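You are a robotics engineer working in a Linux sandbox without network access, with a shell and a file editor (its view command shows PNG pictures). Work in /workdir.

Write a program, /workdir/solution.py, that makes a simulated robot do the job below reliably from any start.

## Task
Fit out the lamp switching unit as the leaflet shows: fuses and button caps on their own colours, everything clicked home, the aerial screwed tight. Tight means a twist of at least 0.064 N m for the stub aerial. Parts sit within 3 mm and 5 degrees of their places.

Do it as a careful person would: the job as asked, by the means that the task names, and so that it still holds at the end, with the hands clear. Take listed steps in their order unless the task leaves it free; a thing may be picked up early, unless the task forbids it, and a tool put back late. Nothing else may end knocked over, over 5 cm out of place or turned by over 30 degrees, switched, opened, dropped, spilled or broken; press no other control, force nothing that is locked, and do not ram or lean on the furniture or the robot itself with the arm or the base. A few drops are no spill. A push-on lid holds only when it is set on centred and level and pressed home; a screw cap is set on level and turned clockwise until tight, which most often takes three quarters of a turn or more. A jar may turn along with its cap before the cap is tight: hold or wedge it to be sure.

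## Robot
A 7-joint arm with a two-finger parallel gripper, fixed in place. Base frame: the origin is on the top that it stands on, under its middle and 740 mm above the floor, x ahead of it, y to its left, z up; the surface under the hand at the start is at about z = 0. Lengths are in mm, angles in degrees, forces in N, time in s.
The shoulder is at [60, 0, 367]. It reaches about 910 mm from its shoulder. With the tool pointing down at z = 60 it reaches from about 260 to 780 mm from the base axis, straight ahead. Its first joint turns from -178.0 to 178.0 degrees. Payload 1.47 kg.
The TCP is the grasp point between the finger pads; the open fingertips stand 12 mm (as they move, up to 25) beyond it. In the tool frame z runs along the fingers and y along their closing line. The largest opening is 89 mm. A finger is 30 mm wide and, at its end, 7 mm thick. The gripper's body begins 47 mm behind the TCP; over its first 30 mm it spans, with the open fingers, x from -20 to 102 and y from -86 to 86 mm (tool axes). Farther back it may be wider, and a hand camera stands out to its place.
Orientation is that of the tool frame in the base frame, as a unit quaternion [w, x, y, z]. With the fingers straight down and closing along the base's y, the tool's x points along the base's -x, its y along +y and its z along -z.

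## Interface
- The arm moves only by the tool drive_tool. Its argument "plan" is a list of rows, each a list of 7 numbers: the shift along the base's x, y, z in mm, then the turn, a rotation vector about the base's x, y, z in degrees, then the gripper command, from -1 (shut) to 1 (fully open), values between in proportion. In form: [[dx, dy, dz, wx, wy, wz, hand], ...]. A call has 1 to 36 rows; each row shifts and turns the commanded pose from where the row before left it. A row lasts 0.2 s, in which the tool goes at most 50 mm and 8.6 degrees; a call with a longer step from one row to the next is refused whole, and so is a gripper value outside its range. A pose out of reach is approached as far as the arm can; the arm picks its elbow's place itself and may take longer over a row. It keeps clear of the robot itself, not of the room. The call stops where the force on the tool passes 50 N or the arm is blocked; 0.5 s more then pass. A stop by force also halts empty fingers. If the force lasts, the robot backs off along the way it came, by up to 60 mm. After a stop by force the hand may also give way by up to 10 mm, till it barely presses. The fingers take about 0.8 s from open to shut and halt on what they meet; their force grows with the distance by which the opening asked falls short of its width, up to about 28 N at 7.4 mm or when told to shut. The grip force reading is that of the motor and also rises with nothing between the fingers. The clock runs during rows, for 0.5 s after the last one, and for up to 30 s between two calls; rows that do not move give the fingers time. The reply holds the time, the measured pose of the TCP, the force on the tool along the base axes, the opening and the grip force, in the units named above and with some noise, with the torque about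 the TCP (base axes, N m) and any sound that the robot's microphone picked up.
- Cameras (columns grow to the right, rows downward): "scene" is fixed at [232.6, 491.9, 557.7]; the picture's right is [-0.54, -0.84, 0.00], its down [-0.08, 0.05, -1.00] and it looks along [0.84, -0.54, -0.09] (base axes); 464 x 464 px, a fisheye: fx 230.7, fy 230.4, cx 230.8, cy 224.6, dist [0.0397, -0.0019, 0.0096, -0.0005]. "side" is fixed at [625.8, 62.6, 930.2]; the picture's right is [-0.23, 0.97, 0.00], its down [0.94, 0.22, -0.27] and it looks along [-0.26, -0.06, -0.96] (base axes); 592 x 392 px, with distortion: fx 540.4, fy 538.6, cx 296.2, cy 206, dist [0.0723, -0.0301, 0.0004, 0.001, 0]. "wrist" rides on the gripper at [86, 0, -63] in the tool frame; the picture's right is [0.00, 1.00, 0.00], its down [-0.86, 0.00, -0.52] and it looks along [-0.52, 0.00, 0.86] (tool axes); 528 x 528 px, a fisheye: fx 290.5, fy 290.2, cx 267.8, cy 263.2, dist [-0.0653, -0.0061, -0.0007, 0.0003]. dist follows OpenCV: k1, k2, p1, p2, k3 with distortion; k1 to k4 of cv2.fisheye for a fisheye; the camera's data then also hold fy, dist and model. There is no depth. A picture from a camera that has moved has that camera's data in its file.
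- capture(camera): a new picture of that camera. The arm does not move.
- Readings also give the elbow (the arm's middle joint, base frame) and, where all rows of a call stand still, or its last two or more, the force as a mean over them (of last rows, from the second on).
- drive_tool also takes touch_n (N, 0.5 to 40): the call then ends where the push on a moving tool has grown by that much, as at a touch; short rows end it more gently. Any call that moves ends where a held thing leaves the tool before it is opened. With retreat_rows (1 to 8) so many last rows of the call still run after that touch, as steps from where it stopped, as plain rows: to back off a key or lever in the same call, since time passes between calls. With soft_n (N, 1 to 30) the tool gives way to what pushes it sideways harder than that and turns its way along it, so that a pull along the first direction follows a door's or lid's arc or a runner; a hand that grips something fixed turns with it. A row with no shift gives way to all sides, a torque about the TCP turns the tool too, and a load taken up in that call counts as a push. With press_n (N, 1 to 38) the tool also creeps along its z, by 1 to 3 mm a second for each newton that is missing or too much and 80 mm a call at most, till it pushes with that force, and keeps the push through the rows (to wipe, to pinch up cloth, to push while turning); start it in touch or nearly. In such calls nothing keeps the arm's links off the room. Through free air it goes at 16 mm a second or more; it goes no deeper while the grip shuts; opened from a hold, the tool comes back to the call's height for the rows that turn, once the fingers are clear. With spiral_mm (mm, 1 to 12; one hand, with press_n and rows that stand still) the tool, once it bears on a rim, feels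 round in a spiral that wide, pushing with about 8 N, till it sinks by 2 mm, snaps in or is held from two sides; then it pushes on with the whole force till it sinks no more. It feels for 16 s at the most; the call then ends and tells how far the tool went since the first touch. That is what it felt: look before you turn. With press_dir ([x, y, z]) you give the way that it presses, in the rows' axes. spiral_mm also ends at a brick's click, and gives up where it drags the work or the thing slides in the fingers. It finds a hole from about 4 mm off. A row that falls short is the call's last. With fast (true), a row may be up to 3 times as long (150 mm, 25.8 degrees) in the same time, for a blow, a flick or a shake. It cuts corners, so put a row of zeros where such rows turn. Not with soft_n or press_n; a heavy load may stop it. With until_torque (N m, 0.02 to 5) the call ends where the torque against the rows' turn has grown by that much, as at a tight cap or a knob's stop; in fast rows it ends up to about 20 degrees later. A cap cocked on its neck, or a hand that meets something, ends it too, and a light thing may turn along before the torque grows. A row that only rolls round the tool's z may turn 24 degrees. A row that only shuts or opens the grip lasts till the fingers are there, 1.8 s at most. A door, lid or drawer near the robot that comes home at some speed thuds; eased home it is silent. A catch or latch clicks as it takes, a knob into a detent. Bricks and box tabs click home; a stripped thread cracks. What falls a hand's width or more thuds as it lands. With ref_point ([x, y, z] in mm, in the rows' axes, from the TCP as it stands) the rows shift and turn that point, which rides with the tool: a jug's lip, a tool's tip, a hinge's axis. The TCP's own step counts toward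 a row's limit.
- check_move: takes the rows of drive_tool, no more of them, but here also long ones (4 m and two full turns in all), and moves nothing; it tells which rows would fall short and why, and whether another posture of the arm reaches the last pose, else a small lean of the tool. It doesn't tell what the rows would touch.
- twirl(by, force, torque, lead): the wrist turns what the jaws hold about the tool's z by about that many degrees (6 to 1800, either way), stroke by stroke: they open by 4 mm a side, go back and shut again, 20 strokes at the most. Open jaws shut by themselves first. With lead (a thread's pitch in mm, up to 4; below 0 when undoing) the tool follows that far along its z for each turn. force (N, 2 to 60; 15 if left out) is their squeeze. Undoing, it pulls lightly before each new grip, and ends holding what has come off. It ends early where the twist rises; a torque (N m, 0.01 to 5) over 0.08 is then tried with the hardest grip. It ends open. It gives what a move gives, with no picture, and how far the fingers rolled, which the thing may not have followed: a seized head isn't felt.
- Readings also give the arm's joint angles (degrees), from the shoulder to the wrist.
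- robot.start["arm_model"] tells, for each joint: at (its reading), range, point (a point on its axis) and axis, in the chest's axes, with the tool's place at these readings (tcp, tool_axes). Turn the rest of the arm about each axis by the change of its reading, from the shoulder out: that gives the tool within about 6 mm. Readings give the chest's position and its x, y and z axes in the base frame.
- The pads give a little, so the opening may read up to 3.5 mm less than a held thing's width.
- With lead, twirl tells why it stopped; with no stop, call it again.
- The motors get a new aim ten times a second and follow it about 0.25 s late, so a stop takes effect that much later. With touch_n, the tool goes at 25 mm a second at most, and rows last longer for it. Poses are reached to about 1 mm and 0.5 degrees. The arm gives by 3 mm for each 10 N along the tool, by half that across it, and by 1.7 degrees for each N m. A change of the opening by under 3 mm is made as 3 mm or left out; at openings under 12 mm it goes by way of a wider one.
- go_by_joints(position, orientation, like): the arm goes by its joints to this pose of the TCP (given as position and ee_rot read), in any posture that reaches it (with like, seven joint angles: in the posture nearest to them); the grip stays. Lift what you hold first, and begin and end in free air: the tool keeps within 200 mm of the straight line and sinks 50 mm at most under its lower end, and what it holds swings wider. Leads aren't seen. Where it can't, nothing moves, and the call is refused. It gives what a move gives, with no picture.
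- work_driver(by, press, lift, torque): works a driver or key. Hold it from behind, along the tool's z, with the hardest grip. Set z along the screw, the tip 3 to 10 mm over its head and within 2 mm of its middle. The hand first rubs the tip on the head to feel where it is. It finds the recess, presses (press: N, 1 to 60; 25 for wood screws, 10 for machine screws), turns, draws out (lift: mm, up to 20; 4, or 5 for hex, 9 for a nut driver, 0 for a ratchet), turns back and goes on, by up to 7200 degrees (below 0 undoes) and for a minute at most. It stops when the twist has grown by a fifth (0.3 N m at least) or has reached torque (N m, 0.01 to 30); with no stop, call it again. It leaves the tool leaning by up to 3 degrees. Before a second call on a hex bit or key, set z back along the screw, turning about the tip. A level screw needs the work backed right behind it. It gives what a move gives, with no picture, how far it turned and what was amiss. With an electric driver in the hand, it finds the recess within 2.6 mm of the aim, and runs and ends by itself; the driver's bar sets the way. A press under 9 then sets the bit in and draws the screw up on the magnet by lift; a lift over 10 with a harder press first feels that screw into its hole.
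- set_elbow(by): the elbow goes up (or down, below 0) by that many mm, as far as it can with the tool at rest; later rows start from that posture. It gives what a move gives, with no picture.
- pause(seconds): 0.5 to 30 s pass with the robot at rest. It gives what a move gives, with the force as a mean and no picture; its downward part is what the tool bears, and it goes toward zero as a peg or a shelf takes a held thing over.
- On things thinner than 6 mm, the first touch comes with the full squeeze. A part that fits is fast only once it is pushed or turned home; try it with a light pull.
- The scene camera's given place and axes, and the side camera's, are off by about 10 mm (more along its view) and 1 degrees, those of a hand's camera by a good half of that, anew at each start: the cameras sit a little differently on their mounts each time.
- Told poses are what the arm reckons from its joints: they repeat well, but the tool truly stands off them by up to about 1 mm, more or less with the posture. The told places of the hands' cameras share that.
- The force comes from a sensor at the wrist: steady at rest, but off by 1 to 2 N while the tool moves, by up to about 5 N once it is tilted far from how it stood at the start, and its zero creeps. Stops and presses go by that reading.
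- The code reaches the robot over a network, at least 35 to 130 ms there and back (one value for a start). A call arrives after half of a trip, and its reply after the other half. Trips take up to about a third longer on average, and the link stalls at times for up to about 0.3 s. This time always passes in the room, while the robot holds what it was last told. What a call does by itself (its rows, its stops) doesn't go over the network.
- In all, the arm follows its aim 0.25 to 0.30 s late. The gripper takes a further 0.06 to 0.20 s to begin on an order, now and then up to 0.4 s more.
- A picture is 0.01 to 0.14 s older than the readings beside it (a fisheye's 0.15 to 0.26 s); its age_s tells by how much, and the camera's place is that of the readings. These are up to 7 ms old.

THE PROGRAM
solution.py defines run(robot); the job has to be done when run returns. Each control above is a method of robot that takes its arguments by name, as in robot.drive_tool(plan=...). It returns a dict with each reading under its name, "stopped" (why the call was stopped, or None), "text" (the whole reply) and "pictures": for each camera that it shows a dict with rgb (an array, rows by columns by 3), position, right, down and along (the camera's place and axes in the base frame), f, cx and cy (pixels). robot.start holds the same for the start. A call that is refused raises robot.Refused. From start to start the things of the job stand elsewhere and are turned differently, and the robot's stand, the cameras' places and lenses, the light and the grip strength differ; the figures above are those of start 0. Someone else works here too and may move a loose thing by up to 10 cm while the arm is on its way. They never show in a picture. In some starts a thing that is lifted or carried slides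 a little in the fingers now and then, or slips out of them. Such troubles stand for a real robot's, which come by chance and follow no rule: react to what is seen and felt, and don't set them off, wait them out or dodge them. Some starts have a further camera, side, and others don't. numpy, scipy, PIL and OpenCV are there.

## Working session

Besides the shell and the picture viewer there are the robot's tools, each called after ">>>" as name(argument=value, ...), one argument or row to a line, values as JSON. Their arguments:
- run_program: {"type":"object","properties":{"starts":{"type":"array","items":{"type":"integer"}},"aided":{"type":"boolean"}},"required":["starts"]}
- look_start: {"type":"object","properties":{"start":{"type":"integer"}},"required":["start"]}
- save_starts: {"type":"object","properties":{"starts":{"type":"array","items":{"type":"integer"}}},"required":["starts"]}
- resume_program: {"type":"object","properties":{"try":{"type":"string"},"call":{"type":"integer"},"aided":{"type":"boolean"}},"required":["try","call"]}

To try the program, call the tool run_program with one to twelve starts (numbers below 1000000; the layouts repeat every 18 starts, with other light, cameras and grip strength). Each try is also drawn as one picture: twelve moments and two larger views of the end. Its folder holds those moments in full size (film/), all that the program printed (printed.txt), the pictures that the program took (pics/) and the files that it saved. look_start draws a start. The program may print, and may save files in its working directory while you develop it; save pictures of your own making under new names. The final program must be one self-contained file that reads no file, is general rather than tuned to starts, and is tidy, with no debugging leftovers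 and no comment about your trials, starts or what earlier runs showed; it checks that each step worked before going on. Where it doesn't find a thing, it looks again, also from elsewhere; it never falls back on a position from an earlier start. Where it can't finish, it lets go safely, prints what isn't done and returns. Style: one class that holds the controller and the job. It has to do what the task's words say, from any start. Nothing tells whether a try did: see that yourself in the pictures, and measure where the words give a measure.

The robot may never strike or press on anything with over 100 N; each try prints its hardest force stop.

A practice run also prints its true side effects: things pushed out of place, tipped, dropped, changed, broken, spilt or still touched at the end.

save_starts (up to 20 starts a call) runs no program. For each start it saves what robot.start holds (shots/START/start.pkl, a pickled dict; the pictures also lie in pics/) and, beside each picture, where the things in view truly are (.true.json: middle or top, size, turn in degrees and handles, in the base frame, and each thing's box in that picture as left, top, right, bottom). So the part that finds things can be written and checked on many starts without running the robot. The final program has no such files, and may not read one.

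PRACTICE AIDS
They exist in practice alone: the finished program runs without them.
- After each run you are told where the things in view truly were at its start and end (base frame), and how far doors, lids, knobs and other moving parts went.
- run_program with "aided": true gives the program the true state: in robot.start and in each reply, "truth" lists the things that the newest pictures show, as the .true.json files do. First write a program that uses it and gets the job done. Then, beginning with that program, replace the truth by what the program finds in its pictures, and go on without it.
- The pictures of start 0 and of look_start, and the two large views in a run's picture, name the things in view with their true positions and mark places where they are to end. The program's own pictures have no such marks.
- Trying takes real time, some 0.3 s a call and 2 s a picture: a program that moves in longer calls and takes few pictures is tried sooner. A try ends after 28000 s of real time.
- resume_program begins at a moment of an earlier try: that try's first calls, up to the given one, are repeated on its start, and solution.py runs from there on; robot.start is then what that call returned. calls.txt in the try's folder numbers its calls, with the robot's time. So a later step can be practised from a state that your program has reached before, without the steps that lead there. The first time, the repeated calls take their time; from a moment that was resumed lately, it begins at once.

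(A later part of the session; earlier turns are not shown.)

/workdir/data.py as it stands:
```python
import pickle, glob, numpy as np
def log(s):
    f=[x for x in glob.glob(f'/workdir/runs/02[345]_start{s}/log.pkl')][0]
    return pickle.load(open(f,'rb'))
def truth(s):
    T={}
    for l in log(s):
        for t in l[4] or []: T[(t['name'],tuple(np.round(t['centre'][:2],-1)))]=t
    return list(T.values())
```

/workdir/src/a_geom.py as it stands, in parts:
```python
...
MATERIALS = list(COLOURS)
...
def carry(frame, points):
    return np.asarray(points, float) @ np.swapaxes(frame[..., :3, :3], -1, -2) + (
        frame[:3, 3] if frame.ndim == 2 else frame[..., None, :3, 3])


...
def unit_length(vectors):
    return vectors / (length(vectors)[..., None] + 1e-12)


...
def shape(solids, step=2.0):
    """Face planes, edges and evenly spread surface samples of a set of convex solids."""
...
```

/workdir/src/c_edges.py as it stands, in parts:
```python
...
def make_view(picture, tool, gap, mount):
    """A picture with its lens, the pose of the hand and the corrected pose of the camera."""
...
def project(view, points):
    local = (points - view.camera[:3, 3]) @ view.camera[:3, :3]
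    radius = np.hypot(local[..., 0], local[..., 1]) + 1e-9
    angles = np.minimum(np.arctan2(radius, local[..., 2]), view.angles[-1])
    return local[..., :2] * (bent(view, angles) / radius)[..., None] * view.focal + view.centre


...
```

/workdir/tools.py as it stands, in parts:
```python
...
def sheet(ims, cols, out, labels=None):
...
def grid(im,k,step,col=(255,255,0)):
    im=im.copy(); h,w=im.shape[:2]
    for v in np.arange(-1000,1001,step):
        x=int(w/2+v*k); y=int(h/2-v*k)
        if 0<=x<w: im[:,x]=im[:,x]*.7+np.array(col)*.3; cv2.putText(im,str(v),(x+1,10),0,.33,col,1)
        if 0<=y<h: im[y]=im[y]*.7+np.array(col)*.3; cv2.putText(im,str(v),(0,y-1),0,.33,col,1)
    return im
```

View /workdir/tmp/a.png

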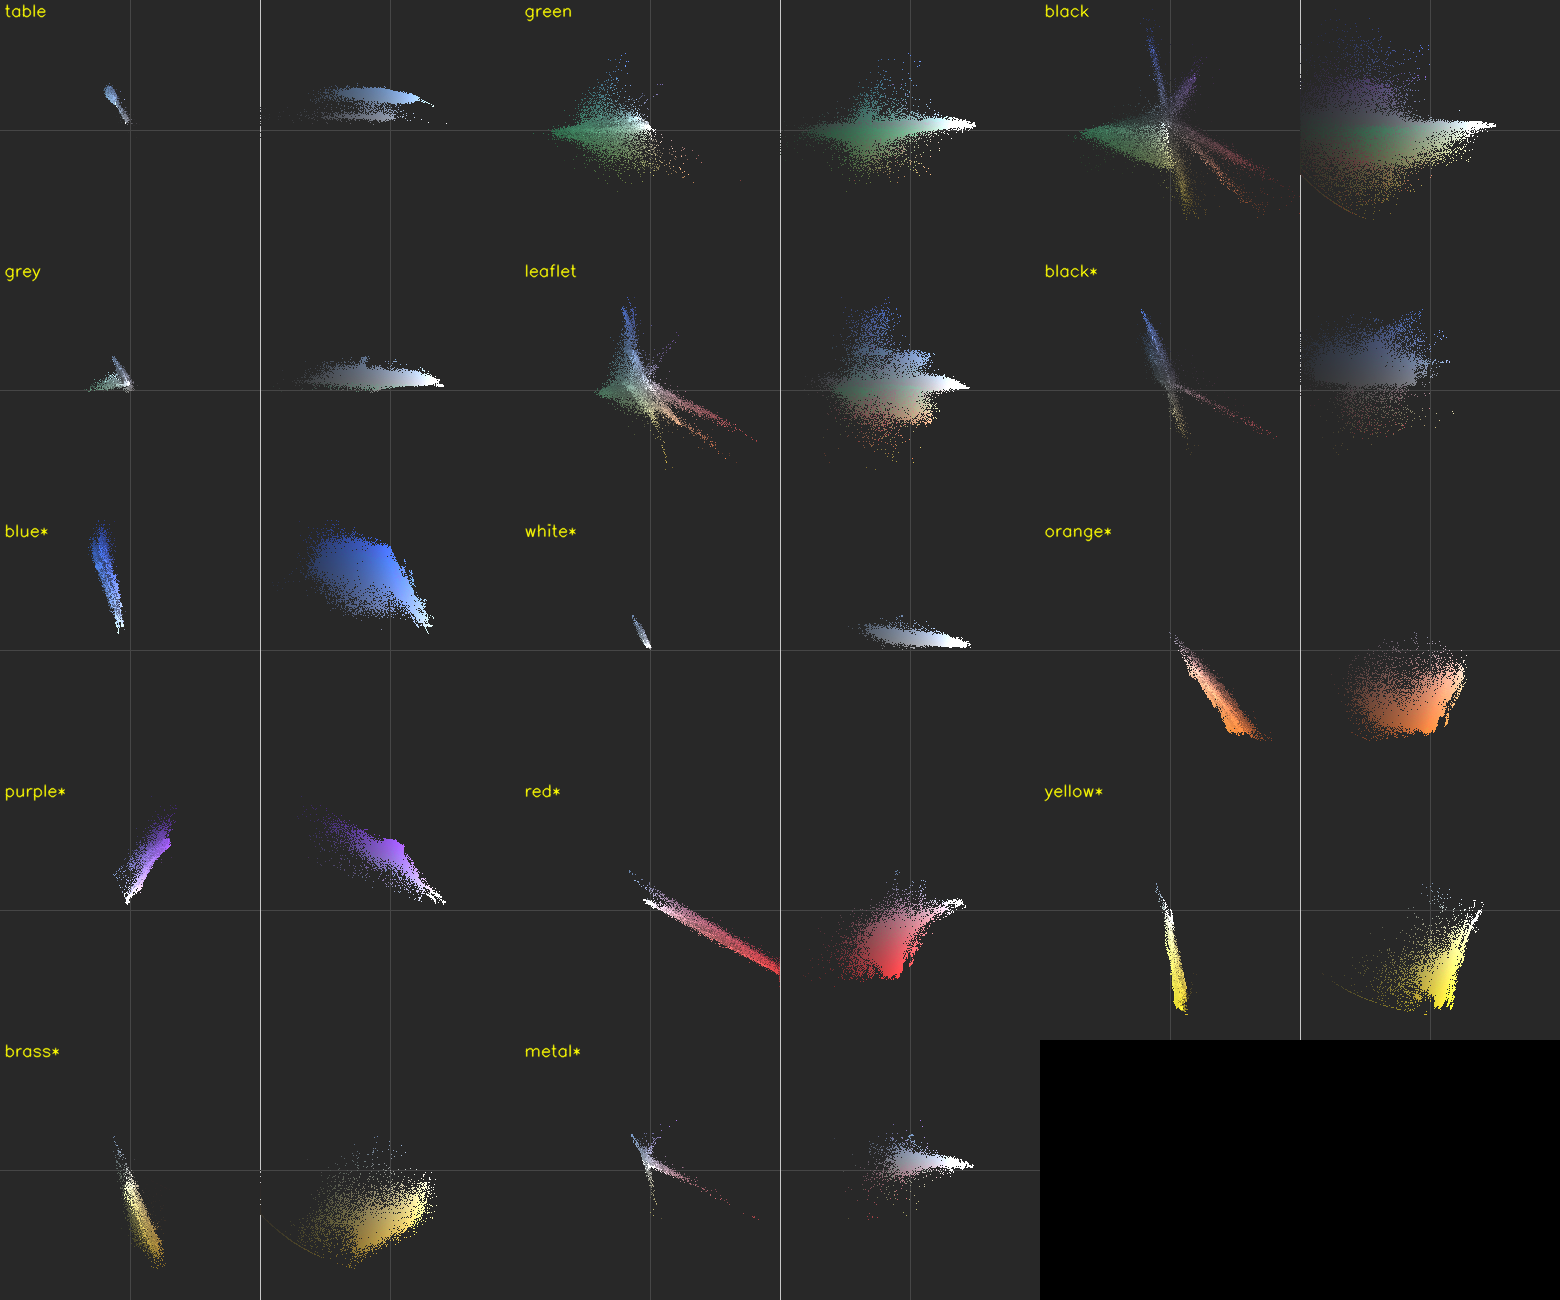

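```bash
cd /workdir && cat > t7.py <<'EOF'
from lib import *
D=pickle.load(open('tmp/cols.pkl','rb'))
for k in sorted(D):
    x=D[k]*np.array([80/75,107/105,141/145]); S=x.sum(1)+15; c=np.c_[x[:,0]-x[:,1],x[:,2]-(x[:,0]+x[:,1])/2]/S[:,None]; l=np.log(S/343)
    name='leaflet' if k==19 else MATERIALS[k%20]+('*' if k>=20 else '')
    if name in('link','other'): continue
    m=np.median(c,0); d=unit_length(m); al=c@d; ac=c@[-d[1],d[0]]
    print(f'{name:8s}',len(x),'med',m.round(3).tolist(),'along',np.percentile(al,[2,10,50,90,98]),'across',np.percentile(ac,[5,16,84,95]).round(3).tolist(),'l',np.percentile(l,[2,10,50,90,98]))
EOF
python t7.py; cat > t8.py <<'EOF'
from lib import *
C=pickle.load(open('tmp/cal3.pkl','rb')); acc=0
xs=np.arange(-150,150,.25); ys=np.arange(90,-90,-.25); G=np.stack(np.meshgrid(xs,ys),-1); ims=[]
for z in (8,20):
    A=[]
    for s in (0,3,6,9,12,15):
        M,U,P=C[s]
        for l in log(s):
            if l[0]!='unit': continue
            v=make_view(l[1],l[3],l[2],M); uv=project(v,carry(U,np.dstack([G,np.full(G.shape[:2],z)]))).astype(np.float32)
            A.append(cv2.remap(v.rgb.astype(np.uint8),uv,None,cv2.INTER_CUBIC))
    im=np.median(A,0).astype(np.uint8); from tools import grid; ims.append(grid(im,4,20))
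sheet(ims[1:],1,'tmp/a.png')
EOF
python t8.py
```

```text
table    125634 med [-0.077, 0.137] along [0.13 0.14 0.16 0.17 0.18] across [-0.007, -0.004, 0.004, 0.006] l [-0.49 -0.27 -0.03  0.14  0.24]
green    113309 med [-0.239, -0.017] along [0.01 0.06 0.24 0.33 0.37] across [-0.016, -0.009, 0.01, 0.022] l [-1.15 -0.93 -0.66  0.09  0.68]
black    105369 med [-0.102, -0.019] along [-0.18 -0.03  0.11  0.27  0.33] across [-0.07, -0.038, 0.056, 0.14] l [-2.45 -1.85 -1.09 -0.52  0.27]
finger   128400 med [-0.015, 0.043] along [-0.    0.01  0.05  0.09  0.13] across [-0.022, -0.012, 0.015, 0.028] l [-1.79 -1.55 -1.24 -0.96 -0.79]
blue     45369 med [-0.097, 0.387] along [0.32 0.35 0.4  0.44 0.46] across [-0.012, -0.008, 0.009, 0.021] l [-0.7  -0.44 -0.17  0.    0.09]
white    50379 med [-0.0, 0.007] along [-0.    0.    0.01  0.01  0.02] across [-0.007, -0.004, 0.005, 0.008] l [0.01 0.35 0.52 0.65 0.73]
orange   50137 med [0.303, -0.308] along [0.32 0.37 0.43 0.48 0.5 ] across [-0.018, -0.01, 0.01, 0.017] l [-0.53 -0.25 -0.05  0.1   0.18]
purple   14759 med [0.123, 0.225] along [0.17 0.21 0.26 0.29 0.31] across [-0.016, -0.011, 0.014, 0.026] l [-1.28 -0.61 -0.27 -0.08  0.05]
red      18737 med [0.428, -0.212] along [0.31 0.38 0.48 0.56 0.59] across [-0.021, -0.011, 0.009, 0.013] l [-1.19 -0.67 -0.41 -0.2  -0.09]
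yellow   17758 med [0.067, -0.307] along [0.22 0.25 0.31 0.36 0.38] across [-0.016, -0.009, 0.008, 0.013] l [-0.75 -0.23  0.03  0.2   0.29]
brass    4583 med [0.087, -0.271] along [0.13 0.18 0.29 0.35 0.41] across [-0.026, -0.017, 0.012, 0.021] l [-0.71 -0.49 -0.13  0.37  0.54]
grey     86732 med [-0.008, 0.02] along [0.01 0.01 0.02 0.04 0.06] across [-0.007, -0.004, 0.004, 0.011] l [-0.73 -0.34  0.2   0.49  0.6 ]
leaflet  111967 med [0.002, 0.001] along [-0.15 -0.08  0.    0.01  0.05] across [-0.034, -0.007, 0.017, 0.039] l [-0.95 -0.45  0.36  0.63  0.75]
black*   39988 med [-0.015, 0.058] along [-0.04  0.02  0.06  0.15  0.24] across [-0.02, -0.011, 0.017, 0.032] l [-1.93 -1.69 -1.06 -0.54 -0.3 ]
blue*    37922 med [-0.123, 0.356] along [0.16 0.25 0.38 0.45 0.5 ] across [-0.033, -0.017, 0.01, 0.015] l [-1.13 -0.87 -0.18  0.15  0.43]
white*   20000 med [-0.003, 0.011] along [-0.01 -0.    0.01  0.05  0.07] across [-0.007, -0.004, 0.006, 0.013] l [-0.47 -0.18  0.55  0.72  0.81]
orange*  16574 med [0.296, -0.297] along [0.17 0.27 0.42 0.49 0.53] across [-0.03, -0.016, 0.023, 0.04] l [-1.08 -0.76 -0.05  0.25  0.43]
purple*  13330 med [0.152, 0.253] along [0.07 0.18 0.3  0.33 0.37] across [-0.016, -0.011, 0.017, 0.046] l [-0.75 -0.28  0.    0.25  0.61]
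red*     21718 med [0.467, -0.215] along [0.03 0.24 0.51 0.66 0.7 ] across [-0.016, -0.012, 0.015, 0.031] l [-0.83 -0.53 -0.29 -0.04  0.55]
yellow*  12893 med [0.054, -0.337] along [0.07 0.2  0.34 0.42 0.44] across [-0.017, -0.01, 0.016, 0.025] l [-0.58 -0.08  0.21  0.42  0.64]
brass*   9328 med [0.082, -0.259] along [0.07 0.16 0.27 0.36 0.41] across [-0.038, -0.018, 0.018, 0.028] l [-1.81 -0.84 -0.23  0.32  0.53]
metal*   14052 med [-0.001, 0.019] along [-0.04 -0.    0.02  0.03  0.06] across [-0.056, -0.02, 0.008, 0.013] l [-0.31 -0.1   0.15  0.72  0.85]
```

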